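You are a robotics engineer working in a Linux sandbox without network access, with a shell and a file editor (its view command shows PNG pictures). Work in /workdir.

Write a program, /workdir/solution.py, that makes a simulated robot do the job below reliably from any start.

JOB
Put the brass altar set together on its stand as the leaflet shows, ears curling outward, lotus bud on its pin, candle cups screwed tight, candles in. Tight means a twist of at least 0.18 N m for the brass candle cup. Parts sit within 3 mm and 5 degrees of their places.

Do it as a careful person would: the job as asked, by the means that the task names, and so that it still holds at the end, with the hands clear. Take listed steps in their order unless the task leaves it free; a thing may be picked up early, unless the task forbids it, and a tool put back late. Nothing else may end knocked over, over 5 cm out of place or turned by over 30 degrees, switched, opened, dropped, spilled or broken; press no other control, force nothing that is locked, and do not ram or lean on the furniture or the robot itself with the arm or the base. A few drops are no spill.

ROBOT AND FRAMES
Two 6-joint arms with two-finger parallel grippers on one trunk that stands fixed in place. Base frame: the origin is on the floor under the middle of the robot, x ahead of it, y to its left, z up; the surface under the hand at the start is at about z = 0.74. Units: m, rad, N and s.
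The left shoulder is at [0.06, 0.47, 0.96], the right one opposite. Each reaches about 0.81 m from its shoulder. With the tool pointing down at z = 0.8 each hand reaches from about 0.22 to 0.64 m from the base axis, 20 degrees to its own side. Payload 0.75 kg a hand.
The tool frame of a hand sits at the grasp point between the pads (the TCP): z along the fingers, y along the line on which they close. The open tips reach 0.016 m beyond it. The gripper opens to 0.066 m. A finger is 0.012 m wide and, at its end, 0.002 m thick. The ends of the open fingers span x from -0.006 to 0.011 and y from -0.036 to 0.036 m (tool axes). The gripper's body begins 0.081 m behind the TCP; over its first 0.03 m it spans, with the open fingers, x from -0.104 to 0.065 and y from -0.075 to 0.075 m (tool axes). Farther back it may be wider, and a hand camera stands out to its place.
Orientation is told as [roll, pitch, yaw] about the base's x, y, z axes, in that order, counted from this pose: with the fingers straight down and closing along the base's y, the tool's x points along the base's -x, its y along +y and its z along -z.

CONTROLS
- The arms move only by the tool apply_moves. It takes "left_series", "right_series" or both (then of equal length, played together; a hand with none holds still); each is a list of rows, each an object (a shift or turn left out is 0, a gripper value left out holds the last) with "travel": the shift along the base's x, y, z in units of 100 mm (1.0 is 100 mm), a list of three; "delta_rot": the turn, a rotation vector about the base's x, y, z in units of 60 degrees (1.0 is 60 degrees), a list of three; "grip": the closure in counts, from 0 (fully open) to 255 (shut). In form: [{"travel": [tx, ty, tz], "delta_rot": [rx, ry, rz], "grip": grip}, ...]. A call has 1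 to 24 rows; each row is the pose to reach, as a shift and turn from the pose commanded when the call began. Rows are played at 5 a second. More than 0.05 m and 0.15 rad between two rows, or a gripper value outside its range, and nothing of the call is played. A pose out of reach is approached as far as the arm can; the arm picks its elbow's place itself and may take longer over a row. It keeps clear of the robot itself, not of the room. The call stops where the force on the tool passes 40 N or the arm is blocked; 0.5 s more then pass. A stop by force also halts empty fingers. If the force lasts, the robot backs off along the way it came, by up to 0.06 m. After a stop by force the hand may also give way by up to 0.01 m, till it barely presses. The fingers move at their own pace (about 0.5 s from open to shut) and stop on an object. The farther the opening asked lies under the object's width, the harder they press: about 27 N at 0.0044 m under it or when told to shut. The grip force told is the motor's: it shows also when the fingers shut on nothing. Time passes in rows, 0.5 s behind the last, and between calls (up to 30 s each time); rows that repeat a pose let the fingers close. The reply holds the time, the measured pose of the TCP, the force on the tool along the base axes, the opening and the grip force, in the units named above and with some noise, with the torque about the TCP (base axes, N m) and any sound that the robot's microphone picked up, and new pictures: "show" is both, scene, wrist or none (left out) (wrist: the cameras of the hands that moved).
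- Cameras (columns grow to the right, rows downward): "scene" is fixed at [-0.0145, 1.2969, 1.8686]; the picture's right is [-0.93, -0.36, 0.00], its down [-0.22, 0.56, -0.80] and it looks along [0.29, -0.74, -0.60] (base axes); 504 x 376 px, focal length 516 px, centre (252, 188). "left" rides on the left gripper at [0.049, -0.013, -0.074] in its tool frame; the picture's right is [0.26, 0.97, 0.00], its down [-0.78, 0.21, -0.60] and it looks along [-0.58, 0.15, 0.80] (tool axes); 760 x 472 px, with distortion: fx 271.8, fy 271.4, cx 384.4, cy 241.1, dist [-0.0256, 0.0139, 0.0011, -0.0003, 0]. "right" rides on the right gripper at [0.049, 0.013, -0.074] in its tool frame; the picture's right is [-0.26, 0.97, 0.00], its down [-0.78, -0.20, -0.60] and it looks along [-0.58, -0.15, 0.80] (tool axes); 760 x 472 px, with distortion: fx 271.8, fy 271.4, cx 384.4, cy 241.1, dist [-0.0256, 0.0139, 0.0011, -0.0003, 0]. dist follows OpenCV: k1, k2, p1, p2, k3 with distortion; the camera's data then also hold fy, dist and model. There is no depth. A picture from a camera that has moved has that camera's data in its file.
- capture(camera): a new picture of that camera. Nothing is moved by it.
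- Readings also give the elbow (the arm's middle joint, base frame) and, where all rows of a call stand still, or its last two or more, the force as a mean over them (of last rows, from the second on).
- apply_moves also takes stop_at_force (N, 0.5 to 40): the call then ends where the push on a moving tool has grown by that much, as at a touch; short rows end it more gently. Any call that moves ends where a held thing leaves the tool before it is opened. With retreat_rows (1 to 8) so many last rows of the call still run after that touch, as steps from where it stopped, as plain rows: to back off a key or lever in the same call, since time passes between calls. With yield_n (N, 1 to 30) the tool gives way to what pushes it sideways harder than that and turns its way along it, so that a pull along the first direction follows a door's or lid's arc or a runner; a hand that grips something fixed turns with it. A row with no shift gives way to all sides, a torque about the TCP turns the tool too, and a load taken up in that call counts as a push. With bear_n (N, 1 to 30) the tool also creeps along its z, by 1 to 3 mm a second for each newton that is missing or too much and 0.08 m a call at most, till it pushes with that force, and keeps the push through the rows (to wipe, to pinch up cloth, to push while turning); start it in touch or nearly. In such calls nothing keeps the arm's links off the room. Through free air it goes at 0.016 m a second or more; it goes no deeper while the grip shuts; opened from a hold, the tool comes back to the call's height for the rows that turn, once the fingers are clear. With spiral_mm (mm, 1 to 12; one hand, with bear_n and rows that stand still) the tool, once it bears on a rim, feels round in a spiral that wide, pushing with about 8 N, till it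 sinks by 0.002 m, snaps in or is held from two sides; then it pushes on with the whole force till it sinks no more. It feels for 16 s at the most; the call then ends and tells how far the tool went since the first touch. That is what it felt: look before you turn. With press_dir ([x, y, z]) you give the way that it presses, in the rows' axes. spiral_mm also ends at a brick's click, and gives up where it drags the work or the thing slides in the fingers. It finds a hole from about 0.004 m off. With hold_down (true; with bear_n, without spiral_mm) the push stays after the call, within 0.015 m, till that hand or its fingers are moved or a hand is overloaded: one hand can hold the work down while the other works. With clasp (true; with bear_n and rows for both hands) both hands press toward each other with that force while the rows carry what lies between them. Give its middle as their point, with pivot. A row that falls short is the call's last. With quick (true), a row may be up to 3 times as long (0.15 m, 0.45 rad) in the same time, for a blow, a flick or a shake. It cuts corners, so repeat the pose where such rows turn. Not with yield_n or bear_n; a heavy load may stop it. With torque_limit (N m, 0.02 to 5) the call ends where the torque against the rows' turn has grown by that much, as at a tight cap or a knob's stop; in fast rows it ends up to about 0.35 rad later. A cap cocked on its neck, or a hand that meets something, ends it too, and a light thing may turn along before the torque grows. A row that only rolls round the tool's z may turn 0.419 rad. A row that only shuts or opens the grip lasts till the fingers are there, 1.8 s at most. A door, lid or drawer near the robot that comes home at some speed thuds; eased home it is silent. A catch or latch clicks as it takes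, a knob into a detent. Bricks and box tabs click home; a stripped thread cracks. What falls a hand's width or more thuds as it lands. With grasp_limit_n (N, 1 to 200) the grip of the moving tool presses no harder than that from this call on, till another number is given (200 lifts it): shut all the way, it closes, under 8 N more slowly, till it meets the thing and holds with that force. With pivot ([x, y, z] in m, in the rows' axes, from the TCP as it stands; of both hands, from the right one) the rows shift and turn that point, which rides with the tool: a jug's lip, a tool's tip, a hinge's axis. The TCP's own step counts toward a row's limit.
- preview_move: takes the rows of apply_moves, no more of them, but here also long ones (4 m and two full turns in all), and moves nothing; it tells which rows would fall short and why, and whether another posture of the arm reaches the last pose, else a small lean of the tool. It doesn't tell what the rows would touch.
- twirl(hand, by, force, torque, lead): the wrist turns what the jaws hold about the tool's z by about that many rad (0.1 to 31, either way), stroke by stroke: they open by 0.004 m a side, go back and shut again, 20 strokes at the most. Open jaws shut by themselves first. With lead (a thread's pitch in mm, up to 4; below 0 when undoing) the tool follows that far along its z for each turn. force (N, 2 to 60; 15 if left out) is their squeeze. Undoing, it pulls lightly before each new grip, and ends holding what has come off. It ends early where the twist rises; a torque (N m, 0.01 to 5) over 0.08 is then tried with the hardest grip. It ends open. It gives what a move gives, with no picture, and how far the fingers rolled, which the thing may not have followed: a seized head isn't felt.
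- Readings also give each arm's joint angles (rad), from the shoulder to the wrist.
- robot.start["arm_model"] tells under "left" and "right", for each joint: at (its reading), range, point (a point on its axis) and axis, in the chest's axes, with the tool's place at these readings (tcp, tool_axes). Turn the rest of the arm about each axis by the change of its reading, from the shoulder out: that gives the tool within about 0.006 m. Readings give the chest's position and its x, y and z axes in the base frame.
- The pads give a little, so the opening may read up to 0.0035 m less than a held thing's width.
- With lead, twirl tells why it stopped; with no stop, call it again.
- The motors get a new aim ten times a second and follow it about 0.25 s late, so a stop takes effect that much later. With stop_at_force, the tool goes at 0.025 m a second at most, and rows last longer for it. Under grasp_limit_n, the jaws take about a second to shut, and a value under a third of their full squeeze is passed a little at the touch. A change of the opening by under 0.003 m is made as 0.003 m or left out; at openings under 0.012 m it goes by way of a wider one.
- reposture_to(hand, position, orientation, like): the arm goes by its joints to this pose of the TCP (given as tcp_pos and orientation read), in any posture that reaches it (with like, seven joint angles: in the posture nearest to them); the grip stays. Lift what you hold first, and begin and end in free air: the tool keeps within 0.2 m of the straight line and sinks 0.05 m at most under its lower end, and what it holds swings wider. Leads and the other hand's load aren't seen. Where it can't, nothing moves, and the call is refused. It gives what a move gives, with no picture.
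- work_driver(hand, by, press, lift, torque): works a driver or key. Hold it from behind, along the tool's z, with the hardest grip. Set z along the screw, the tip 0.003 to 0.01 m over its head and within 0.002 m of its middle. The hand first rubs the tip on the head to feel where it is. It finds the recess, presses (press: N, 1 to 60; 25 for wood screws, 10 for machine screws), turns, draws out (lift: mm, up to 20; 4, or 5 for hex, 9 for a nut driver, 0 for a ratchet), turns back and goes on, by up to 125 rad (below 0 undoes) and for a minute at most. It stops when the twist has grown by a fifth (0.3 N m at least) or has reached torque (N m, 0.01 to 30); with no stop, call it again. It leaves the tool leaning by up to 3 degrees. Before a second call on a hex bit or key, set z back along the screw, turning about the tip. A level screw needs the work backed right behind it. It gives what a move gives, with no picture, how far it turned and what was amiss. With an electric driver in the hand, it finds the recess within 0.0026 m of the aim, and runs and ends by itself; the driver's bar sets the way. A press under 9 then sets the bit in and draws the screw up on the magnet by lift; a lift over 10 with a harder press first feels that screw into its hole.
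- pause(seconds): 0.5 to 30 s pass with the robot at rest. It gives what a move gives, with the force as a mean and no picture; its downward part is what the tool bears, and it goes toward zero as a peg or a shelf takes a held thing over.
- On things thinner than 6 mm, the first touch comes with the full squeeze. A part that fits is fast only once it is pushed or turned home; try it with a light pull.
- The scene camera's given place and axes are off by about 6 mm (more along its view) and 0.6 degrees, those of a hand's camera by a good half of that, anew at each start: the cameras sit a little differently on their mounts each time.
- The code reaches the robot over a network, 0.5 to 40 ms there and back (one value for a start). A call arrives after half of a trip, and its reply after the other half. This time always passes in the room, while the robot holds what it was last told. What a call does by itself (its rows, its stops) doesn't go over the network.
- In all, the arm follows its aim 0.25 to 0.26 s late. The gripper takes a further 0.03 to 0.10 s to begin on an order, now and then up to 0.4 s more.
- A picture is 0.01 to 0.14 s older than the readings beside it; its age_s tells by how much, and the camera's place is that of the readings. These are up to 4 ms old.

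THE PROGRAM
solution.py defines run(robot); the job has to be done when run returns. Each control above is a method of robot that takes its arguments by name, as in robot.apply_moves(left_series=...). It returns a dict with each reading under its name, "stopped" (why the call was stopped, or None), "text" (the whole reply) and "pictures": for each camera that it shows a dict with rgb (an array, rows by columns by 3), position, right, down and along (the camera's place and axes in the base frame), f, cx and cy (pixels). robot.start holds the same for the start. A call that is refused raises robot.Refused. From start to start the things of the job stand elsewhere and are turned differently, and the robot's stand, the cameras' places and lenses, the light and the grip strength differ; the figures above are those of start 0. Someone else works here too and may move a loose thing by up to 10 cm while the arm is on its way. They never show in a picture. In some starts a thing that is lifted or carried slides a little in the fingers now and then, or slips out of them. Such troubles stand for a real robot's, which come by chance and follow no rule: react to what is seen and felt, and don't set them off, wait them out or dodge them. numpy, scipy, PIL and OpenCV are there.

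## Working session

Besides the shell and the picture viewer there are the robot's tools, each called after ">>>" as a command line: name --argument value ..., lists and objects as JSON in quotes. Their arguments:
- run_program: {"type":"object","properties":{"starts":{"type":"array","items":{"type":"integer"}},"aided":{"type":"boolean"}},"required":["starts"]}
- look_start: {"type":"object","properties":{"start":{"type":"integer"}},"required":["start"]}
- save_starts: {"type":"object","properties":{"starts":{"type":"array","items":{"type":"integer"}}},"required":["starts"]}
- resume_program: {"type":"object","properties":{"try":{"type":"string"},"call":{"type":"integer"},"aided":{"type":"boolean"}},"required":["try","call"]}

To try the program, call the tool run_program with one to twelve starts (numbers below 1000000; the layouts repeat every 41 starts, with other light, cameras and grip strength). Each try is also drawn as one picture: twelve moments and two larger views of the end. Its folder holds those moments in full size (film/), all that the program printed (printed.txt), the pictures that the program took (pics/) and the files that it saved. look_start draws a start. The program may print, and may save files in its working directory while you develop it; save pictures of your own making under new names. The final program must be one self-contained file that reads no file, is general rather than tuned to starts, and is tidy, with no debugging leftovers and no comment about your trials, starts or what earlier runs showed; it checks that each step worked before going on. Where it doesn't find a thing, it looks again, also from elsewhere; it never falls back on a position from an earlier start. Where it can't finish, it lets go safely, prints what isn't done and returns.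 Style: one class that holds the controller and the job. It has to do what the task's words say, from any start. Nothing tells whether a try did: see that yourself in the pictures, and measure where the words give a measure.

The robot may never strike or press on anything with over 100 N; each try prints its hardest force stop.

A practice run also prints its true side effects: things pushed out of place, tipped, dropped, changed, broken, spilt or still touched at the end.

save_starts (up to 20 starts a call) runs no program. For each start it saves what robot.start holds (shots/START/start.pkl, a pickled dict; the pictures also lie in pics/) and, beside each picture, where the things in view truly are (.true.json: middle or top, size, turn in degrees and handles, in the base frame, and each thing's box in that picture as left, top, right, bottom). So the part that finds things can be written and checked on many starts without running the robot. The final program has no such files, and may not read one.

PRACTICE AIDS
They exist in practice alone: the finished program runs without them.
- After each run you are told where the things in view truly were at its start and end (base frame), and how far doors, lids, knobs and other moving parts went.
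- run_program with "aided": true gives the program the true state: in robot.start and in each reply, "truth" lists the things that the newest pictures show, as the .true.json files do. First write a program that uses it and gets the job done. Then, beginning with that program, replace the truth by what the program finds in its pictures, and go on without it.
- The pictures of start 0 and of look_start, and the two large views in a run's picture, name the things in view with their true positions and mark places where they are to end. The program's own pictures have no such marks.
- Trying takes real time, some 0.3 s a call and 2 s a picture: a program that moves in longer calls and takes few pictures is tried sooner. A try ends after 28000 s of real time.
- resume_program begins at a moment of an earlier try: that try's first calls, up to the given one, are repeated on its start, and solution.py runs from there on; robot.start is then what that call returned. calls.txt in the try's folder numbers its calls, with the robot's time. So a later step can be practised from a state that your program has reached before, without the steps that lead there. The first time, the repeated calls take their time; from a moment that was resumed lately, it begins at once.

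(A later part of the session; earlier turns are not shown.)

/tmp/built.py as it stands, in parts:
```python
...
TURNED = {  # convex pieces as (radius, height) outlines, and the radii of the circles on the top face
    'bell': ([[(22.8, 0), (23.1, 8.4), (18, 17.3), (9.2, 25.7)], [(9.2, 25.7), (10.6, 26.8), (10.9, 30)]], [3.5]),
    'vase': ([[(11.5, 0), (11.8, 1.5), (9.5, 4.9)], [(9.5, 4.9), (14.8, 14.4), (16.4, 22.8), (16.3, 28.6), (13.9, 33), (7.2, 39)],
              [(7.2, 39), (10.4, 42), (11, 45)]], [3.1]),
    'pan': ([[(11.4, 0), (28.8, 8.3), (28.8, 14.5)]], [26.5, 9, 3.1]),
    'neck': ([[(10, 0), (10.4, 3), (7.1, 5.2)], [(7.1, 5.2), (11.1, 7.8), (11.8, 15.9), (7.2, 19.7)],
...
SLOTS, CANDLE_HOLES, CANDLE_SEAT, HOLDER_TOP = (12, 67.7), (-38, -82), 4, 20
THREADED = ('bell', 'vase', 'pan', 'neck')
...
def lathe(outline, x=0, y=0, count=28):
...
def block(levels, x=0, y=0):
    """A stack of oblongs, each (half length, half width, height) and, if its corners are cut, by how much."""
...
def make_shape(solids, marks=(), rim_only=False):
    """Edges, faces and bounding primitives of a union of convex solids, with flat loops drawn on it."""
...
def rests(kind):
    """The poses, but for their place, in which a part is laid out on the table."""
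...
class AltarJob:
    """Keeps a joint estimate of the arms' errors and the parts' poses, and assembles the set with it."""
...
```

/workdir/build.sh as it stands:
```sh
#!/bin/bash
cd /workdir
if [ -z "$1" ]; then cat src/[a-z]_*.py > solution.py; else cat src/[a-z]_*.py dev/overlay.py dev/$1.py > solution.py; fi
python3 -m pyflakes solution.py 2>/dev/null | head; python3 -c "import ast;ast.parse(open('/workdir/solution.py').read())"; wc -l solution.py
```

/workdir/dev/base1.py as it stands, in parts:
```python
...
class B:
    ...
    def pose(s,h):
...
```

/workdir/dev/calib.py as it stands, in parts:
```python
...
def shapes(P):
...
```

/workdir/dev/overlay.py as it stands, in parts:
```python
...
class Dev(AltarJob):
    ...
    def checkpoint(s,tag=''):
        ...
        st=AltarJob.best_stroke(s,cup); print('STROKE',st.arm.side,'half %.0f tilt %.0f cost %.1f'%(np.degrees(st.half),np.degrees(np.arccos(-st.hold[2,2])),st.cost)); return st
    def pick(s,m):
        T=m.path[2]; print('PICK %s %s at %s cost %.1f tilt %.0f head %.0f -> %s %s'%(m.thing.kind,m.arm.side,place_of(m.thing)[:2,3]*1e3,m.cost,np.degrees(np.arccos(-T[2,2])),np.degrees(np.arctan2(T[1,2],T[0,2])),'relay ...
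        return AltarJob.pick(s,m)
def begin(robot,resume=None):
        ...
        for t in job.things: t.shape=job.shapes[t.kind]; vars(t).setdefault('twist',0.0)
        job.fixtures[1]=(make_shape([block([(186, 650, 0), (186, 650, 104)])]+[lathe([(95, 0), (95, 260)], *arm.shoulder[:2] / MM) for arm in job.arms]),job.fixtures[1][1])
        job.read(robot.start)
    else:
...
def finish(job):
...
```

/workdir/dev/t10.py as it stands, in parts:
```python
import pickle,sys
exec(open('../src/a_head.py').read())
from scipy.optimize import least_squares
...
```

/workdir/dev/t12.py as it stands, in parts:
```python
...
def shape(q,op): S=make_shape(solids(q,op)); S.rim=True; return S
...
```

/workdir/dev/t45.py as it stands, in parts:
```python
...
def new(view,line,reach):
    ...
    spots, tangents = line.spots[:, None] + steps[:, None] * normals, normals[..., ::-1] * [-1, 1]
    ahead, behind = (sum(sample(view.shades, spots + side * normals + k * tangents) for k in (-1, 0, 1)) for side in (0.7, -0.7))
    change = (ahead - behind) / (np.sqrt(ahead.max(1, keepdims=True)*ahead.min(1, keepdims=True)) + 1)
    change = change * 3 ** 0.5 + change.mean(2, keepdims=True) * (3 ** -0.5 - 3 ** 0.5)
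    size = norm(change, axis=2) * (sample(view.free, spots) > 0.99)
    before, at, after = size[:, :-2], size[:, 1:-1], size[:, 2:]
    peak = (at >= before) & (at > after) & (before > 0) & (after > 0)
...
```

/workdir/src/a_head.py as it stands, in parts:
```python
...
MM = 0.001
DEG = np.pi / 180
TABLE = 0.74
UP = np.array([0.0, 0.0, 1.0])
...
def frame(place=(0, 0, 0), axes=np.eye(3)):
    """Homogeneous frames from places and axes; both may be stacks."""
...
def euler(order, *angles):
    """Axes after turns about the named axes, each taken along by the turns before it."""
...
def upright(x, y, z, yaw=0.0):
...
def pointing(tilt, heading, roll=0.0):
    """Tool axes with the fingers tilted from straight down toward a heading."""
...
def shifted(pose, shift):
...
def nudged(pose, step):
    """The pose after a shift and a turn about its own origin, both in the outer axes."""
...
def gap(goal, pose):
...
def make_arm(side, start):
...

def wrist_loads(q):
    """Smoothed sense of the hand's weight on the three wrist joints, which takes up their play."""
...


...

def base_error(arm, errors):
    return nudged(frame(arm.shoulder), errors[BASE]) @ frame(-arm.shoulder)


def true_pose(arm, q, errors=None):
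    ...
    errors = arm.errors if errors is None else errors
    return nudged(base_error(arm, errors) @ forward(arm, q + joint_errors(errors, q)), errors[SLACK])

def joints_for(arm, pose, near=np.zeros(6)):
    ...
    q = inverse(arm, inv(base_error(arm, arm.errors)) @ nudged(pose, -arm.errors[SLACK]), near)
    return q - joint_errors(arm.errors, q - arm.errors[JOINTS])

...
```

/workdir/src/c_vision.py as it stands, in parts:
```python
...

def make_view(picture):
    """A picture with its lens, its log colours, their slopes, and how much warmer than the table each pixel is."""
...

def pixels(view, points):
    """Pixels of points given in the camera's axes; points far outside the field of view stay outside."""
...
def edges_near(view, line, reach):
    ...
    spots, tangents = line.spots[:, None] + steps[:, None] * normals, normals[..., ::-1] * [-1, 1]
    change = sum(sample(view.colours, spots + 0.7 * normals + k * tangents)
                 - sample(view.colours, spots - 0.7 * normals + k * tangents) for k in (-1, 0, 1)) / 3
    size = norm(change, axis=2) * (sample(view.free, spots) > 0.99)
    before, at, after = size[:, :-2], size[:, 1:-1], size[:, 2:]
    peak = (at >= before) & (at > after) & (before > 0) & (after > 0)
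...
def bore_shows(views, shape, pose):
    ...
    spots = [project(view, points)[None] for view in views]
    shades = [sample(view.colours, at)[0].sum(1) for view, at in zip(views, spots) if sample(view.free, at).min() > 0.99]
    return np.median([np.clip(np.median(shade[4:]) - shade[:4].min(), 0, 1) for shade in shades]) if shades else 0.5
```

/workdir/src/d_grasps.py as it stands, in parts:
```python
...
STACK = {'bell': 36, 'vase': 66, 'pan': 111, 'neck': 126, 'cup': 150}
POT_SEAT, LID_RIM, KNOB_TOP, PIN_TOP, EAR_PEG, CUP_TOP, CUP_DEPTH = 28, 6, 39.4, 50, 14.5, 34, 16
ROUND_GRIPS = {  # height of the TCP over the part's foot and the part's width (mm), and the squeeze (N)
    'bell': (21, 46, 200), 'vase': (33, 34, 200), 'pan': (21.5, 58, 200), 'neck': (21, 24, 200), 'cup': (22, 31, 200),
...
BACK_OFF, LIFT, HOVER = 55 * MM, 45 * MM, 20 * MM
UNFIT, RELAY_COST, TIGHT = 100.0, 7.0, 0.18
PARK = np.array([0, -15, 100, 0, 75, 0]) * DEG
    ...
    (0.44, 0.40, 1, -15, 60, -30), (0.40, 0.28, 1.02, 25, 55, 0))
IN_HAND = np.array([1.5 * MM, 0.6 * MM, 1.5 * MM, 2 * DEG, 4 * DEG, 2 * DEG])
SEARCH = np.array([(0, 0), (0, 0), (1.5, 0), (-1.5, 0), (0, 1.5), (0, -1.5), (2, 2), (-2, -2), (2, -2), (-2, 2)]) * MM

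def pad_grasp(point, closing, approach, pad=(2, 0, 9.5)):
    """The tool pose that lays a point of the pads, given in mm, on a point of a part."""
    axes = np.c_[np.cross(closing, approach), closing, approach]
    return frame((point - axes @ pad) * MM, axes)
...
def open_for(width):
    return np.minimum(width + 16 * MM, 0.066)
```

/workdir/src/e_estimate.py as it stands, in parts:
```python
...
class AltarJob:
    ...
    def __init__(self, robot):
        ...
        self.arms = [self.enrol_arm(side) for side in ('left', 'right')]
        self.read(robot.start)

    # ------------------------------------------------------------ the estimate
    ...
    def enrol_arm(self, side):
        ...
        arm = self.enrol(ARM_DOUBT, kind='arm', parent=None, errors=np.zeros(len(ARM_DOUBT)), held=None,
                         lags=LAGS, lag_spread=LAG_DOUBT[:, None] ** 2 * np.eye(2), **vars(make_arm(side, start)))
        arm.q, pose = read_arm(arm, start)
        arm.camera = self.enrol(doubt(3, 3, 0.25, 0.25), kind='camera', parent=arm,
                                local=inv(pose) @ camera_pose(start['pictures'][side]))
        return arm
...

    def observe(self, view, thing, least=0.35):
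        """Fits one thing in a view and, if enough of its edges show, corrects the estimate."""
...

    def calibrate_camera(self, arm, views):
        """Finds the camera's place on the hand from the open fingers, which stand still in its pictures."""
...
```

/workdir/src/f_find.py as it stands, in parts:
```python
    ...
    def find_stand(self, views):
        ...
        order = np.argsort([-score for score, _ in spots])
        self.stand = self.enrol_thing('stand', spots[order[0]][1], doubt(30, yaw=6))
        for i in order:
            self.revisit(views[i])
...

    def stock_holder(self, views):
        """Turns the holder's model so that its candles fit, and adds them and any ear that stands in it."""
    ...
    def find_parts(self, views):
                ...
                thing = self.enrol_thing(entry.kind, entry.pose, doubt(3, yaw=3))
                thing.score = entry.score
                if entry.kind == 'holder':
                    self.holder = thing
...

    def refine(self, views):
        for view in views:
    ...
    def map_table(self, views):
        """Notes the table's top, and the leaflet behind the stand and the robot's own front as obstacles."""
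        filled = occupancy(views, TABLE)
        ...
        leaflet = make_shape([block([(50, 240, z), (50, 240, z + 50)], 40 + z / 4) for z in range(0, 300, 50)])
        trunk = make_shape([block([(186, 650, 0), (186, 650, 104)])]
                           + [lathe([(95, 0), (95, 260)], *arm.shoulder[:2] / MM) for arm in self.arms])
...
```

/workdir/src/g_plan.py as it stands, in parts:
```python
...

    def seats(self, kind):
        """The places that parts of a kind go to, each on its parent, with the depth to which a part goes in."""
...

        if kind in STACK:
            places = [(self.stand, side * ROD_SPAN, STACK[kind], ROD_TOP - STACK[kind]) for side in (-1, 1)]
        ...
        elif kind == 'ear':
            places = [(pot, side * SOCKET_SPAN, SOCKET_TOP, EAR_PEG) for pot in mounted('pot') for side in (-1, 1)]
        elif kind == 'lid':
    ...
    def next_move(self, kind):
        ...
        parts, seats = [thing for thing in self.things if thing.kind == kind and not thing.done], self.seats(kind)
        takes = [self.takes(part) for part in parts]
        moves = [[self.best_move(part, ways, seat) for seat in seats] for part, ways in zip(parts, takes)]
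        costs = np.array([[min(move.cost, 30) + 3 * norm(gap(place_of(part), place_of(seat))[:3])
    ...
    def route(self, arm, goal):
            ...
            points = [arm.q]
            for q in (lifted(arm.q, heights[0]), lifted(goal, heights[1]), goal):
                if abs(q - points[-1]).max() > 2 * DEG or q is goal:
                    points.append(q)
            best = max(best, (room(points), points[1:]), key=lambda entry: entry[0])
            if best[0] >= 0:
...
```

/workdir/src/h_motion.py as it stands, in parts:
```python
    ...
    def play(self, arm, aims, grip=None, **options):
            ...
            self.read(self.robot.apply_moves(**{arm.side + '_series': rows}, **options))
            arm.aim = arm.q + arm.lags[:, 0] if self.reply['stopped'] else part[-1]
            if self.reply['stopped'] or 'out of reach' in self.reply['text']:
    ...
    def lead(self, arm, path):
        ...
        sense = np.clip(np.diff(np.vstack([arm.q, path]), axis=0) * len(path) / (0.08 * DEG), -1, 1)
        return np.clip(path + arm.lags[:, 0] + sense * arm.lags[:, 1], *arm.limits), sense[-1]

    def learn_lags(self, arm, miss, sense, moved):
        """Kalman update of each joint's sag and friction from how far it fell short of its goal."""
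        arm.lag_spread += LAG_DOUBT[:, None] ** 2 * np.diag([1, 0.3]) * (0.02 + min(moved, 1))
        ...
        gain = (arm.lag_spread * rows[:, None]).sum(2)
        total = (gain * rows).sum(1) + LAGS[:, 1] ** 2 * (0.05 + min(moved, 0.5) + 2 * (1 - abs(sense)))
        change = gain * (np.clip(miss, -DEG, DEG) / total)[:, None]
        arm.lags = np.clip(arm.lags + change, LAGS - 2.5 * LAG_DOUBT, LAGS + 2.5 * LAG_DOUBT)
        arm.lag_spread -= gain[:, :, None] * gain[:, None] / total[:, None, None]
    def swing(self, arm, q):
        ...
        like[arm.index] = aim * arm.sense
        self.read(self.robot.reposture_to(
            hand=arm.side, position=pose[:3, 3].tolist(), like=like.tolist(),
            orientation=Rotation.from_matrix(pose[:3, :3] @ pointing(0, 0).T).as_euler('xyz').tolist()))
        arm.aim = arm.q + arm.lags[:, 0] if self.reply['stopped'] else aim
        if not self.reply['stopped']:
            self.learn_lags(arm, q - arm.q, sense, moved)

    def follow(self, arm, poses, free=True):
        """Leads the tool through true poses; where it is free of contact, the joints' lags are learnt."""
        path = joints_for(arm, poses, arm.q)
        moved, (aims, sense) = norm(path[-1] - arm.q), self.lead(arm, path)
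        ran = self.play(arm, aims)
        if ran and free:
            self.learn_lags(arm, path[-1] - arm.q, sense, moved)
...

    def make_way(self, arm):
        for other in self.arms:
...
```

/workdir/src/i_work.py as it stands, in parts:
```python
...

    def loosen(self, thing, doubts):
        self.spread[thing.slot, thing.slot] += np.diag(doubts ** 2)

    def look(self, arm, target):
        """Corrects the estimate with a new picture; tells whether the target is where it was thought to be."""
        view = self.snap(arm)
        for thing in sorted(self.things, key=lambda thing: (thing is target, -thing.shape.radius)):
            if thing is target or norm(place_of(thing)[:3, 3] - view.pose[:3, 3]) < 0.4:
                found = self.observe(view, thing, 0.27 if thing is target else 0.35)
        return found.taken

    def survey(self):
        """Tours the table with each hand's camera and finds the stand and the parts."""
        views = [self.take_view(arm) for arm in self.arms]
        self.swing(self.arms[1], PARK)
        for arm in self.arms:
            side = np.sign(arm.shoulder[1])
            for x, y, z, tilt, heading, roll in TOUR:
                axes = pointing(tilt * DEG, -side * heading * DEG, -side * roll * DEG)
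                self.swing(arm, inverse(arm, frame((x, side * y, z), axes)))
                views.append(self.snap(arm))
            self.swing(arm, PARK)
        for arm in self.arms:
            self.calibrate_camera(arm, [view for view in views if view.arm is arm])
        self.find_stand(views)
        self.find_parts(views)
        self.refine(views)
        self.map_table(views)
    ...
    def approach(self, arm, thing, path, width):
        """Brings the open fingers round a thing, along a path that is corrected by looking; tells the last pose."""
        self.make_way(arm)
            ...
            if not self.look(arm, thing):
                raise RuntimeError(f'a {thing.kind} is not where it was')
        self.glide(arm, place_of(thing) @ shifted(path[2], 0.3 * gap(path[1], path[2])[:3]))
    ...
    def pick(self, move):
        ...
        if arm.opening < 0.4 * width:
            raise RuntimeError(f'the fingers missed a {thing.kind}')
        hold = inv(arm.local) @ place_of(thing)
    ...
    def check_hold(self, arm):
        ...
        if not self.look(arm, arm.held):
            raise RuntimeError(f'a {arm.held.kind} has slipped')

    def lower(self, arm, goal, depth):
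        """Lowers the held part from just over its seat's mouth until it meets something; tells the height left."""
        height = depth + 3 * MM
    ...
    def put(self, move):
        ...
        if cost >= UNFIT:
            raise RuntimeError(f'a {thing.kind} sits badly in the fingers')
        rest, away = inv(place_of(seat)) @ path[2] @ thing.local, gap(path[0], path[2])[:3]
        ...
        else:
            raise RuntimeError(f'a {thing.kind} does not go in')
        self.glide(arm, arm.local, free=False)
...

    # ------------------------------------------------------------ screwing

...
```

```bash
cd /workdir && cp -r src /tmp/src_ctx5 && python3 - <<'E'
import re
def sub(f,a,b,n=1):
    p='src/'+f; s=open(p).read(); assert s.count(a)>=1,(f,a); open(p,'w').write(s.replace(a,b) if n==0 else s.replace(a,b,n))
def between(f,a,b,new):
    p='src/'+f; s=open(p).read(); i=s.index(a); j=s.index(b,i) if b else len(s); open(p,'w').write(s[:i]+new+s[j:])
between('a_head.py','def wrist_loads','def base_error','''def gravity_torques(arm, q, load=0.0):
    """The torques on the joints from the weight of the arm and of a load at the TCP."""
    upper, fore = euler('ZY', q[..., 0], q[..., 1] + arm.crank), euler('ZY', q[..., 0], q[..., 1] + q[..., 2])
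    wrist = fore @ euler('ZY', q[..., 3], q[..., 4])
    hand = wrist @ euler('Z', q[..., 5]) @ (HAND_MOMENT + load * arm.hand * UP)
    lower = hand + (FORE_MOMENT + load * arm.fore) * fore[..., 2]
    whole = lower + (UPPER_MOMENT + load * arm.upper) * upper[..., 2]
    pairs = zip((whole, whole, lower, hand, hand, hand),
                (UP, fore[..., 1], fore[..., 1], fore[..., 2], wrist[..., 1], wrist[..., 2]))
    return np.stack([moment[..., 0] * axis[..., 1] - moment[..., 1] * axis[..., 0] for moment, axis in pairs], -1)


UPPER_MOMENT, FORE_MOMENT, HAND_MOMENT = 6.6, 4.5, np.array([-0.07, 0.0, 0.7])
SOFTNESS = np.array([0.1, 0.135, 0.1, 0.6, 0.45, 0.6]) * DEG  # per N m
FRICTION = np.array([0.07, 0.18, 0.18, 0.15, 0.17, 0.2]) * DEG  # of the unloaded joints
LAG_DOUBT = np.array([[0.1, 0.25, 0.2, 0.2, 0.2, 0.2], [0.06, 0.18, 0.15, 0.1, 0.1, 0.1]]).T * DEG
JOINTS, BASE, PLAY, SLACK = slice(0, 6), slice(6, 12), slice(12, 15), slice(15, 21)
ARM_DOUBT = np.r_[np.array([1.5, 1, 1, 3, 3, 3.5]) * DEG, np.array([5, 5, 2]) * MM, [0.4 * DEG] * 3,
                  [0.6 * DEG] * 3, [0.8 * MM] * 3, [0.25 * DEG] * 3]


def joint_lags(arm, q):
    """Each joint's sag under the weight that it bears, and its friction, which grows with that weight."""
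    sag = -SOFTNESS * gravity_torques(arm, q, WEIGHTS[arm.held.kind] if arm.held else 0.0)
    return sag + arm.lags[:, 0], FRICTION + 0.55 * abs(sag) + arm.lags[:, 1]


def joint_errors(arm, errors, q):
    """The joints' offsets, with the play of the wrist taken up by the hand's weight."""
    return errors[JOINTS] + np.r_[0, 0, 0, errors[PLAY]] * np.tanh(gravity_torques(arm, q) / 0.03)


''')
sub('a_head.py','joint_errors(errors, q))','joint_errors(arm, errors, q))')
sub('a_head.py','joint_errors(arm.errors, q -','joint_errors(arm, arm.errors, q -')
# vision
between('c_vision.py','def make_view','def pixels','''def tinted(logs):
    """Log colours with more weight on hue than on brightness."""
    return logs * 3 ** 0.5 + logs.mean(-1, keepdims=True) * (3 ** -0.5 - 3 ** 0.5)


def make_view(picture):
    """A picture with its lens, its colours, their slopes, and how much warmer than the table each pixel is."""
    shades = picture['rgb'].astype(np.float32) + 25
    logs = cv2.GaussianBlur(np.log(shades), (0, 0), 0.7)
    warmth = logs[..., 0] - logs[..., 2]
    table = np.median(np.append(warmth[(warmth < -0.03) & (logs[..., 1] > np.log(100))], -0.25))
    soft = cv2.GaussianBlur(tinted(logs), (0, 0), 0.8)
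    return Record(rgb=picture['rgb'], shades=cv2.GaussianBlur(shades, (0, 0), 0.7),
                  foreground=np.clip((warmth - float(table) - 0.15) / 0.35, 0, 1),
                  slopes=[cv2.Sobel(soft, cv2.CV_32F, i, 1 - i, scale=0.25) for i in (1, 0)],
                  focal=np.array([picture['f'], picture.get('fy', picture['f'])]),
                  centre=np.array([picture['cx'], picture['cy']]), lens=np.array(picture.get('dist', np.zeros(5))),
                  free=np.ones(warmth.shape, np.float32))


''')
between('c_vision.py','    change = sum(sample(view.colours','    before, at, after','''    ahead, behind = (sum(sample(view.shades, spots + side * normals + k * tangents) for k in (-1, 0, 1))
                     for side in (0.7, -0.7))
    level = np.sqrt(ahead.max(1, keepdims=True) * np.maximum(ahead.min(1, keepdims=True), 75)) + 1
    size = norm(tinted((ahead - behind) / level), axis=2) * (sample(view.free, spots) > 0.99)
''')
sub('c_vision.py',"shades = [sample(view.colours, at)[0].sum(1) for view, at in zip(views, spots) if sample(view.free, at).min() > 0.99]",
 "shades = [tinted(np.log(sample(view.shades, at)[0])).sum(1)\n              for view, at in zip(views, spots) if sample(view.free, at).min() > 0.99]")
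# constants
sub('d_grasps.py',"= 28, 6, 39.4","= 30, 6, 39.4")
sub('d_grasps.py',"ROUND_GRIPS = {","WEIGHTS = dict(zip(ORDER, (2.9, 1.9, 1.9, 0.6, 1.1, 5.3, 0.7, 2.5, 0.9, 0.1)))\nROUND_GRIPS = {")
between('d_grasps.py','IN_HAND =','\n\ndef pad_grasp','''STEP_UNITS = np.repeat([MM, DEG], 3)
IN_HAND = np.array([1.5, 0.6, 1.5, 1.5, 4, 1.5]) * STEP_UNITS
CREEP = np.array([0.5, 0.2, 0.5, 0.4, 1, 0.4]) * STEP_UNITS
SLIDE = np.array([5, 1, 5, 4, 14, 4]) * STEP_UNITS
SEARCH = np.array([(x, y, 0, 0, 0, yaw) for x, y, yaw in (
    (0, 0, 0), (0, 0, 0), (0, 0, 4), (0, 0, -4), (1.5, 0, 0), (-1.5, 0, 0), (0, 1.5, 0), (0, -1.5, 0))]) * STEP_UNITS
''')
sub('d_grasps.py',"UNFIT, RELAY_COST, TIGHT = 100.0, 7.0, 0.18","UNFIT, RELAY_COST, TIGHT, OPEN, ROUNDS = 100.0, 7.0, 0.18, 0.066, 9")
sub('d_grasps.py',"16 * MM, 0.066)","16 * MM, OPEN)")
# estimate
sub('e_estimate.py',"""        self.read(robot.start)
""","""        self.stand = self.enrol_thing('stand', upright(0.52, 0, TABLE, np.pi / 2), doubt(30, yaw=6))
        trunk = [lathe([(95, 0), (95, 260)], *arm.shoulder[:2] / MM) for arm in self.arms]
        self.fixtures = [(make_shape(trunk + [block([(186, 650, 0), (186, 650, 104)])]), upright(0, 0, TABLE))]
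        self.surveys = 0
        self.read(robot.start)
""")
sub('e_estimate.py',"lags=LAGS, lag_spread=LAG_DOUBT[:, None] ** 2 * np.eye(2), **vars(make_arm(side, start)))",
 "lags=np.zeros((6, 2)), lag_spread=LAG_DOUBT[:, None] ** 2 * np.eye(2),\n                         **vars(make_arm(side, start)))")
sub('e_estimate.py',"        arm.q, pose = read_arm(arm, start)\n","        arm.q, pose = read_arm(arm, start)\n        arm.aim = arm.q\n")
between('e_estimate.py','    def observe','    def calibrate_camera','''    def loosen(self, thing, doubts):
        self.spread[thing.slot, thing.slot] += np.diag(doubts ** 2)

    def measure(self, view, thing, slack=0.0):
        """Fits one thing in a view, within the estimate's doubts and any slack beyond them."""
        view.pose, pose = place_of(view.arm.camera), place_of(thing)
        link = self.motion(thing, pose[:3, 3]) - self.motion(view.arm.camera, pose[:3, 3])
        distance, own = norm(pose[:3, 3] - view.pose[:3, 3]), link[:, thing.slot] * slack
        error = np.repeat([0.1 * MM + distance / 1000, 0.2 * MM / thing.shape.radius], 3)
        spread = link @ self.spread @ link.T + np.diag(error ** 2) + own @ own.T
        return Record(link=link, spread=spread, **vars(fit(view, thing.shape, pose, spread, self.scenery([thing]))))

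    def observe(self, view, thing, least=0.35, slack=None):
        """Corrects the estimate by one thing if enough of its edges show; with slack, the thing may have moved."""
        found = self.measure(view, thing)
        if slack is not None:
            moved = self.measure(view, thing, slack)
            if moved.support > max(found.support + 0.08, 0.35) and moved.count > 0.6 * found.count:
                self.loosen(thing, slack)
                found = moved
        found.taken = found.support > least and found.surprise < 6
        if found.taken:
            self.correct(found.link, found.spread, found.step, found.information)
            view.pose = place_of(view.arm.camera)
        return found

''')
# find
sub('f_find.py',"        self.stand = self.enrol_thing('stand', spots[order[0]][1], doubt(30, yaw=6))\n",
"        self.restate(self.stand, spots[order[0]][1], doubt(30, yaw=6))\n")
sub('f_find.py',"                thing.score = entry.score\n","")
between('f_find.py','    def stock_holder','    def refine','''    def stock_holder(self, views, holder):
        """Turns the holder's model so that what stands in it fits, and adds those candles and ears."""
        near = clearest(views, holder.local[:3, 3], 9)

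        def score(kind, pose):
            x, y = lattice(*[(3 * MM, MM)] * 2).T
            return match(near, self.shapes[kind], shifted(pose, np.c_[x, y, 0 * x]), self.scenery(), (edginess,))[0].max()

        def stock(base):
            places = [[('candle', base @ upright(x * MM, 0, CANDLE_SEAT * MM))] for x in CANDLE_HOLES]
            places += [[('ear', base @ upright(x * MM, 0, HOLDER_TOP * MM, yaw)) for yaw in (0, np.pi)] for x in SLOTS]
            found = [max((Record(kind=kind, pose=pose, score=score(kind, pose)) for kind, pose in ways),
                         key=lambda entry: entry.score) for ways in places]
            return base, [entry for entry in found if entry.score > 0.4]

        holder.local, found = max(stock(holder.local), stock(holder.local @ upright(0, 0, 0, np.pi)),
                                  key=lambda way: sum(entry.score for entry in way[1]))
        for entry in found:
            self.restate(self.enrol_thing(entry.kind, entry.pose, doubt(1)), entry.pose, doubt(0.7, 0.3, 1.5, 2), holder)

    def find_parts(self, views):
        """Finds the holder and the parts that are not yet in place, the large ones first."""
        for view in views:
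            self.revisit(view)
            view.unexplained = view.free
        self.explain(views, self.things)
        for group in (['holder'], ['pot', 'lid'], ['bud'] + 2 * [*THREADED, 'cup'], ['ear'] * 2):
            kinds, known = list(group), len(self.things)
            for thing in self.things:
                if thing.kind in kinds:
                    kinds.remove(thing.kind)
            found = [entry for kind in dict.fromkeys(kinds) for entry in self.candidates(views, kind, rests(kind), 14)]
            for entry in filter(None, self.pick_out(views, kinds, found) if kinds else []):
                thing = self.enrol_thing(entry.kind, entry.pose, doubt(3, yaw=3))
                if entry.kind == 'holder':
                    self.stock_holder(views, thing)
            self.explain(views, self.things[known:])

''')
between('f_find.py',"        trunk = make_shape",None,"        self.fixtures.append((leaflet, upright(foot, y, TABLE)))\n")
sub('f_find.py',"and the leaflet behind the stand and the robot's own front as obstacles","and the leaflet behind the stand as an obstacle")
# plan
between('g_plan.py','    def seats','        if kind in STACK','''    def mounted(self, kind):
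        return [thing for thing in self.things if thing.kind == kind and thing.done]

    def seats(self, kind):
        """The free places for parts of a kind, each on its parent, with the depth to which a part goes in."""
''')
sub('g_plan.py'," in mounted("," in self.mounted(",0)
sub('g_plan.py',"        takes = [self.takes(part) for part in parts]\n","        if not parts:\n            raise RuntimeError(f'a {kind} does not show')\n        takes = [self.takes(part) for part in parts]\n")
sub('g_plan.py',"""            for q in (lifted(arm.q, heights[0]), lifted(goal, heights[1]), goal):
                if abs(q - points[-1]).max() > 2 * DEG or q is goal:
                    points.append(q)
""","""            for q in (lifted(arm.q, heights[0]), lifted(goal, heights[1])):
                if min(abs(q - points[-1]).max(), abs(q - goal).max()) > 2 * DEG:
                    points.append(q)
            points.append(goal)
""")
# motion
sub('h_motion.py',"arm.aim = arm.q + arm.lags[:, 0] if self.reply['stopped'] else part[-1]","arm.aim = arm.q + joint_lags(arm, arm.q)[0] if self.reply['stopped'] else part[-1]")
sub('h_motion.py',"        return np.clip(path + arm.lags[:, 0] + sense * arm.lags[:, 1], *arm.limits), sense[-1]","        sag, friction = joint_lags(arm, path)\n        return np.clip(path + sag + sense * friction, *arm.limits), sense[-1]")
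sub('h_motion.py','''"""Kalman update of each joint's sag and friction from how far it fell short of its goal."""''','''"""Kalman update of each joint's sag and friction beyond the model, from how far it fell short of its goal."""''')
sub('h_motion.py',"LAGS[:, 1] ** 2 * (0.05 + min(moved, 0.5) + 2 * (1 - abs(sense)))","joint_lags(arm, arm.q)[1] ** 2 * (0.1 + 2 * (1 - abs(sense)))")
sub('h_motion.py',"np.clip(arm.lags + change, LAGS - 2.5 * LAG_DOUBT, LAGS + 2.5 * LAG_DOUBT)","np.clip(arm.lags + change, -3 * LAG_DOUBT, 3 * LAG_DOUBT)")
between('h_motion.py',"        self.read(self.robot.reposture_to(","    def follow","""        try:
            self.read(self.robot.reposture_to(
                hand=arm.side, position=pose[:3, 3].tolist(), like=like.tolist(),
                orientation=Rotation.from_matrix(pose[:3, :3] @ pointing(0, 0).T).as_euler('xyz').tolist()))
        except self.robot.Refused:
            self.play(arm, aim)
        if self.reply['stopped']:
            arm.aim = arm.q + joint_lags(arm, arm.q)[0]
            raise RuntimeError(f'the {arm.side} arm has met something')
        arm.aim = aim
        self.learn_lags(arm, q - arm.q, sense, moved)

""")
between('h_motion.py',"    def make_way",None,"""    def park(self, arms):
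        for arm in arms:
            if abs(arm.q - PARK).max() > 5 * DEG:
                self.travel(arm, PARK)

    def make_way(self, arm):
        self.park([other for other in self.arms if other is not arm])

    def grip(self, arm, opening, squeeze=200):
        self.play(arm, [arm.aim] * 2, grip=255 * (1 - opening / OPEN), grasp_limit_n=squeeze)
""")
E
cat > /tmp/new_work.py <<'E'

    # ------------------------------------------------------------ looking

    def snap(self, arm):
        self.play(arm, arm.aim, show='wrist')
        return self.take_view(arm)

    def look(self, arm, target, slack=None):
        """Corrects the estimate with a new picture; tells whether the target shows where it is thought to be."""
        view = self.snap(arm)
        for thing in sorted(self.things, key=lambda thing: -thing.shape.radius):
            if thing is not target and norm(place_of(thing)[:3, 3] - view.pose[:3, 3]) < 0.4:
                self.observe(view, thing)
        return self.observe(view, target, 0.27, slack).taken

    def tour(self, arm):
        """Pictures of the table from all round; each survey takes them from other places."""
        side, views = np.sign(arm.shoulder[1]), []
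        shift = 0.025 * np.array([np.sin(2 * self.surveys), np.sin(4 * self.surveys), min(self.surveys, 1)])
        self.make_way(arm)
        for x, y, z, tilt, heading, roll in TOUR:
            axes = pointing(tilt * DEG, -side * heading * DEG, -side * roll * DEG)
            self.travel(arm, inverse(arm, frame(shift + (x, side * y, z), axes)))
            if arm.opening < OPEN - 3 * MM:
                self.grip(arm, OPEN)
            views.append(self.snap(arm))
        return views

    def survey(self):
        """Finds the stand and all loose things anew; the first time, also the cameras' places and the table."""
        views = [] if self.surveys else [self.take_view(arm) for arm in self.arms]
        views += [view for arm in self.arms for view in self.tour(arm)]
        self.things = [thing for thing in self.things if thing.done or thing is self.stand]
        for arm in [] if self.surveys else self.arms:
            self.calibrate_camera(arm, [view for view in views if view.arm is arm])
        self.find_stand(views)
        self.find_parts(views)
        self.refine(views)
        if not self.surveys:
            self.map_table(views)
        self.surveys += 1
        self.read(self.reply)

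    # ------------------------------------------------------------ taking and leaving parts

    def approach(self, arm, thing, path, width):
        """Brings the open fingers round a thing, along a path that is corrected by looking; tells the last pose."""
        self.make_way(arm)
        self.travel(arm, joints_for(arm, path[0], joints_for(arm, path[2])))
        self.grip(arm, open_for(width))
        path = inv(place_of(thing)) @ path
        for waypoint in path[:2]:
            self.glide(arm, place_of(thing) @ waypoint)
            if not thing.done:
                self.loosen(thing, doubt(1.5, 0, 0, 1.5))
            if not self.look(arm, thing):
                raise RuntimeError(f'a {thing.kind} is not where it was')
        self.glide(arm, place_of(thing) @ shifted(path[2], 0.3 * gap(path[1], path[2])[:3]))
        self.settle(arm, place_of(thing) @ path[2])
        return path[2]

    def pick(self, move):
        arm, thing, grasps = move.arm, move.thing, self.grasps[move.thing.kind]
        width = grasps.widths[move.grasp]
        grasp = self.approach(arm, thing, move.path, width)
        self.grip(arm, 0, grasps.squeezes[move.grasp])
        if arm.opening < 0.4 * width:
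            raise RuntimeError(f'the fingers missed a {thing.kind}')
        hold = inv(arm.local) @ place_of(thing)
        hold[1, 3] -= (hold @ grasp)[1, 3]
        self.restate(thing, arm.local @ hold, IN_HAND, arm)
        arm.held, start = thing, arm.local
        for share in (0.4, 1):
            self.glide(arm, shifted(start, share * LIFT * UP), free=share == 1)
        self.check_hold(arm)

    def check_hold(self, arm):
        self.loosen(arm.held, CREEP)
        if arm.opening < 3 * MM or not self.look(arm, arm.held, SLIDE):
            raise RuntimeError(f'a {arm.held.kind} has slipped')

    def lower(self, arm, goal, depth):
        """Lowers the held part from just over its seat's mouth until it meets something; tells the height left."""
        give = SOFTNESS @ (gravity_torques(arm, arm.q, 1) - gravity_torques(arm, arm.q)) ** 2
        height, lag = depth + 3 * MM, 3.5 * MM + give * (3.5 + WEIGHTS[arm.held.kind] / 2)
        while True:
            sliding = 14 * MM < height < depth - 6 * MM
            height -= 8 * MM if sliding else 3 * MM
            self.glide(arm, goal(height), free=False)
            left = arm.local[2, 3] - goal(0)[2, 3]
            if left - height > lag + 3 * MM * sliding or height < -lag - 2 * MM:
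                return left

    def release_path(self, arm, seat):
        """The cost and the tool's path for leaving the held part at a seat."""
        thing = arm.held
        hold = Record(poses=inv(thing.local)[None], widths=np.array([arm.opening]), turns=self.grasps[thing.kind].turns)
        (cost,), (path,) = self.handlings(arm, thing, place_of(seat), seat.depth + HOVER, hold)
        return cost, path

    def put(self, arm, seat):
        thing, (cost, path) = arm.held, self.release_path(arm, seat)
        if cost >= UNFIT:
            raise RuntimeError(f'a {thing.kind} sits badly in the fingers')
        rest = inv(place_of(seat)) @ path[2] @ thing.local
        self.travel(arm, joints_for(arm, path[5], joints_for(arm, path[2])))
        self.check_hold(arm)
        for offset in SEARCH:
            def goal(height):
                return shifted(nudged(place_of(seat) @ rest, offset), height * UP) @ inv(thing.local)

            self.glide(arm, goal(seat.depth + 10 * MM))
            self.check_hold(arm)
            self.settle(arm, goal(seat.depth + 3 * MM))
            if self.lower(arm, goal, seat.depth) < np.clip(seat.depth / 2, 3 * MM, 7 * MM) or seat.parent is None:
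                break
        else:
            self.glide(arm, goal(seat.depth + HOVER))
            raise RuntimeError(f'a {thing.kind} does not go in')
        self.let_go(arm, seat.parent, gap(path[0], path[2])[:3])
        thing.done, thing.seat = seat.parent is not None, seat
        if thing.done and thing.kind in STACK:
            self.restate(thing, place_of(seat), doubt(0.2, 3 if thing.kind == 'cup' else 0.3, 0.3), seat.parent)

    def let_go(self, arm, parent, away):
        thing, arm.held = arm.held, None
        self.glide(arm, arm.local, free=False)
        self.restate(thing, place_of(thing), doubt(1.5, 2, 3, 0.1 if thing.kind in TURNED else 3), parent)
        self.grip(arm, open_for(arm.opening))
        start = arm.local
        for share in (0.45, 1):
            self.glide(arm, shifted(start, share * away))
        return self.look(arm, thing)

E
python3 - <<'E'
s=open('/workdir/src/i_work.py').read(); i=s.index("    # ------------------------------------------------------------ screwing")
open('/workdir/src/i_work.py','w').write(open('/tmp/new_work.py').read()+s[i:])
E
cat > src/j_job.py <<'E'

    # ------------------------------------------------------------ the whole job

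    def step(self):
        """Takes the leaflet's next step; tells whether there was one."""
        for kind in ORDER:
            for cup in self.mounted(kind):
                if kind == 'cup' and cup.twist < TIGHT:
                    self.screw(cup)
                    return True
            if self.seats(kind):
                move = self.next_move(kind)
                self.pick(move)
                self.put(move.arm, move.seat)
                return True
        return False
E
grep -n "LAGS\|wrist_loads\|self.holder\|colours" src/*.py dev/overlay.py | cut -c1-120
```

```text
src/c_vision.py:11:    """Log colours with more weight on hue than on brightness."""
src/c_vision.py:16:    """A picture with its lens, its colours, their slopes, and how much warmer than the table each pi
```

```bash
cd /workdir && python3 - <<'E'
p='dev/overlay.py'; s=open(p).read()
i=s.index("        job.fixtures[1]="); j=s.index("        job.read(robot.start)")
s=s[:i]+"""        if not hasattr(job,'surveys'):
            job.surveys=1
            for a in job.arms: a.lags=np.zeros((6,2)); a.lag_spread=LAG_DOUBT[:, None] ** 2 * np.eye(2)
"""+s[j:]
s=s.replace("""    def pick(s,m):
""","""    def step(s):
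        s.checkpoint(); return AltarJob.step(s)
    def survey(s):
        t=time.process_time(); AltarJob.survey(s); print('SURVEY %d cpu %.0f:'%(s.surveys,time.process_time()-t),' '.join('%s(%.0f,%.0f)'%(t.kind,*place_of(t)[:2,3]*1e3) for t in s.things if not t.done))
    def pick(s,m):
""")
open(p,'w').write(s)
E
cat > dev/e12.py <<'E'
def run(robot):
    job=begin(robot,('024_start1',818))
    try:
        while job.step(): pass
        job.park(job.arms)
    except Exception: traceback.print_exc(file=__import__('sys').stdout)
    finish(job)
E
./build.sh e12
```

```text
1504 solution.py
```

>>> resume_program --try "024_start1" --call 818 --aided true

```text
start 1: the program ran to its end; ended at 1179 s after 204 calls; force stops 0; side effects: altar ear0 is still touched; picture: runs/025_start1/film.png
truly, at the start (base frame, m): brass bell piece middle [0.553, 0.244, 0.755], turned -31.0 degrees; brass vase piece middle [0.395, -0.309, 0.763], turned -50.0 degrees; brass drip pan middle [0.462, 0.276, 0.747], turned 14.0 degrees; brass neck piece middle [0.588, -0.033, 0.752], turned -19.0 degrees; red altar candle middle [0.245, -0.249, 0.775], turned -84.0 degrees; brass censer ear middle [0.283, -0.175, 0.748], turned -76.0 degrees; brass bell piece middle [0.575, -0.406, 0.755], turned 80.0 degrees; brass vase piece middle [0.4, 0.201, 0.763], turned -72.0 degrees; brass drip pan middle [0.492, -0.437, 0.747], turned 70.0 degrees; brass neck piece middle [0.35, -0.133, 0.752], turned 5.0 degrees; red altar candle middle [0.249, -0.293, 0.775], turned -84.0 degrees; brass censer ear middle [0.262, -0.412, 0.774], turned -84.0 degrees; brass censer pot middle [0.295, 0.257, 0.777], turned -76.0 degrees; brass censer lid middle [0.342,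 -0.045, 0.765], turned 0.0 degrees; brass lotus bud middle [0.592, -0.153, 0.758], turned 1.0 degrees; brass candle cup middle [0.316, 0.063, 0.757], turned -166.0 degrees
truly, at the end (base frame, m): brass bell piece middle [0.482, 0.094, 0.791], turned 14.0 degrees; brass vase piece middle [0.481, -0.175, 0.828], turned 16.0 degrees; brass drip pan middle [0.482, 0.095, 0.858], turned -9.0 degrees; brass neck piece middle [0.481, -0.175, 0.878], turned -36.0 degrees; red altar candle middle [0.244, -0.249, 0.775], turned -84.0 degrees; brass censer ear middle [0.484, 0.016, 0.878], turned 80.0 degrees; brass bell piece middle [0.48, -0.175, 0.791], turned 116.0 degrees; brass vase piece middle [0.482, 0.095, 0.828], turned -76.0 degrees; brass drip pan middle [0.481, -0.175, 0.858], turned 144.0 degrees; red altar candle middle [0.249, -0.292, 0.775], turned -84.0 degrees; brass censer ear middle [0.48, -0.102, 0.846], turned -91.0 degrees; brass censer pot middle [0.481, -0.041, 0.807], turned 89.0 degrees; brass censer lid middle [0.342, -0.045, 0.765], turned 0.0 degrees; brass lotus bud middle [0.592, -0.153, 0.758], turned 1.0 degrees; brass candle cup middle [0.482, 0.095, 0.907], turned -155.0 degrees; brass candle cup middle [0.48, -0.175, 0.907], turned 83.0 degrees
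 #1005 z 119.3 err [ 0.8 -1.5  9.2 -0.8 -0.6  0.3] F [-2.1  2.4  7.5] lags 0.00/0.06 -0.03/0.11
    glide #1006 z 138.3 err [ 0.3  0.1  0.2 -0.2  0.1  0.1] F [ 1.7 -4.5 -5.2] lags -0.00/0.06 0.00/0.12
  look #1007 ear sup 0.67 n96 sur 0.5 step [ 0.  -0.  -0.1  0.   0.5  0.2] | stand 0.71 0.6 | at [477.9   4.1 116.1] lean 1.1 true [483.  21.] z[100. 161.] tilt 4 yaw 81.0 
    glide #1008 z 131.2 err [-0.7 -0.  -0.8 -0.   0.3 -0.2] F [ 0.4 -0.1  0.8] lags 0.02/0.07 -0.04/0.10
    glide #1009 z 128.2 err [-0.5  0.2  0.8  0.  -0.2 -0.2] F [-1.2  3.7  2. ] lags 0.02/0.07 -0.04/0.10
    glide #1010 z 125.2 err [ 0.9 -0.7  3.1 -0.3 -0.4  0. ] F [-3.   4.3  3.6] lags 0.02/0.07 -0.04/0.10
    glide #1011 z 122.2 err [ 0.9 -0.8  6.2 -0.3 -0.6 -0.1] F [-1.6  2.5  5.4] lags 0.02/0.07 -0.04/0.10
    glide #1012 z 119.2 err [ 1.8 -0.7  9.3 -0.5 -0.8  0. ] F [-3.4  6.5  7.3] lags 0.02/0.07 -0.04/0.10
    glide #1013 z 138.2 err [-0.  -1.3 -0.2 -0.  -0.1 -0.2] F [ 0.   0.1 -4. ] lags -0.01/0.09 0.02/0.08
  look #1014 ear sup 0.63 n96 sur 1.0 step [-0.1  0.2  0.1  0.5  0.2 -0.1] | stand 0.71 0.7 | at [477.5  -0.  116.1] lean 0.6 true [483.  17.] z[100. 161.] tilt 4 yaw 80.0 
    glide #1015 z 131.0 err [ 0.4 -0.2  2.7 -0.2 -0.2 -0. ] F [0.4 0.  1.3] lags 0.02/0.11 0.02/0.08
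    glide #1016 z 131.0 err [ 0.1  1.1 -2.   0.2  0.3  0.2] F [-2.3  4.7  1.9] lags 0.01/0.10 0.02/0.08
    glide #1017 z 131.0 err [ 0.3  0.6  2.3 -0.1 -0.3  0.4] F [ 1.7 -2.4 -4.3] lags 0.03/0.09 0.02/0.08
    glide #1018 z 128.0 err [-0.  -1.   0.8 -0.1 -0.3 -0.3] F [-3.7  3.3  6. ] lags 0.03/0.09 0.02/0.08
    glide #1019 z 125.0 err [ 1.6 -1.3  3.8 -0.2 -0.6  0.1] F [-4.3  6.6  6.5] lags 0.03/0.09 0.02/0.08
    glide #1020 z 122.0 err [ 1.8 -1.4  6.8 -0.3 -0.9  0. ] F [-1.6  2.7  8.8] lags 0.03/0.09 0.02/0.08
    glide #1021 z 119.0 err [ 2.  -1.4  9.7 -0.2 -1.1 -0. ] F [-5.   6.7 12.1] lags 0.03/0.09 0.02/0.08
    glide #1022 z 148.0 err [ 1.2 -1.9 -2.2  0.  -0.2 -0. ] F [ 2.4 -4.8 -3.5] lags -0.09/0.14 0.29/0.17
Traceback (most recent call last):
  File "solution.py", line 1501, in run
    while job.step(): pass
          ~~~~~~~~^^
  File "solution.py", line 1475, in step
    s.checkpoint(); return AltarJob.step(s)
                           ~~~~~~~~~~~~~^^^
  File "solution.py", line 1409, in step
    self.put(move.arm, move.seat)
    ~~~~~~~~^^^^^^^^^^^^^^^^^^^^^
  File "solution.py", line 1351, in put
    raise RuntimeError(f'a {thing.kind} does not go in')
RuntimeError: a ear does not go in
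```

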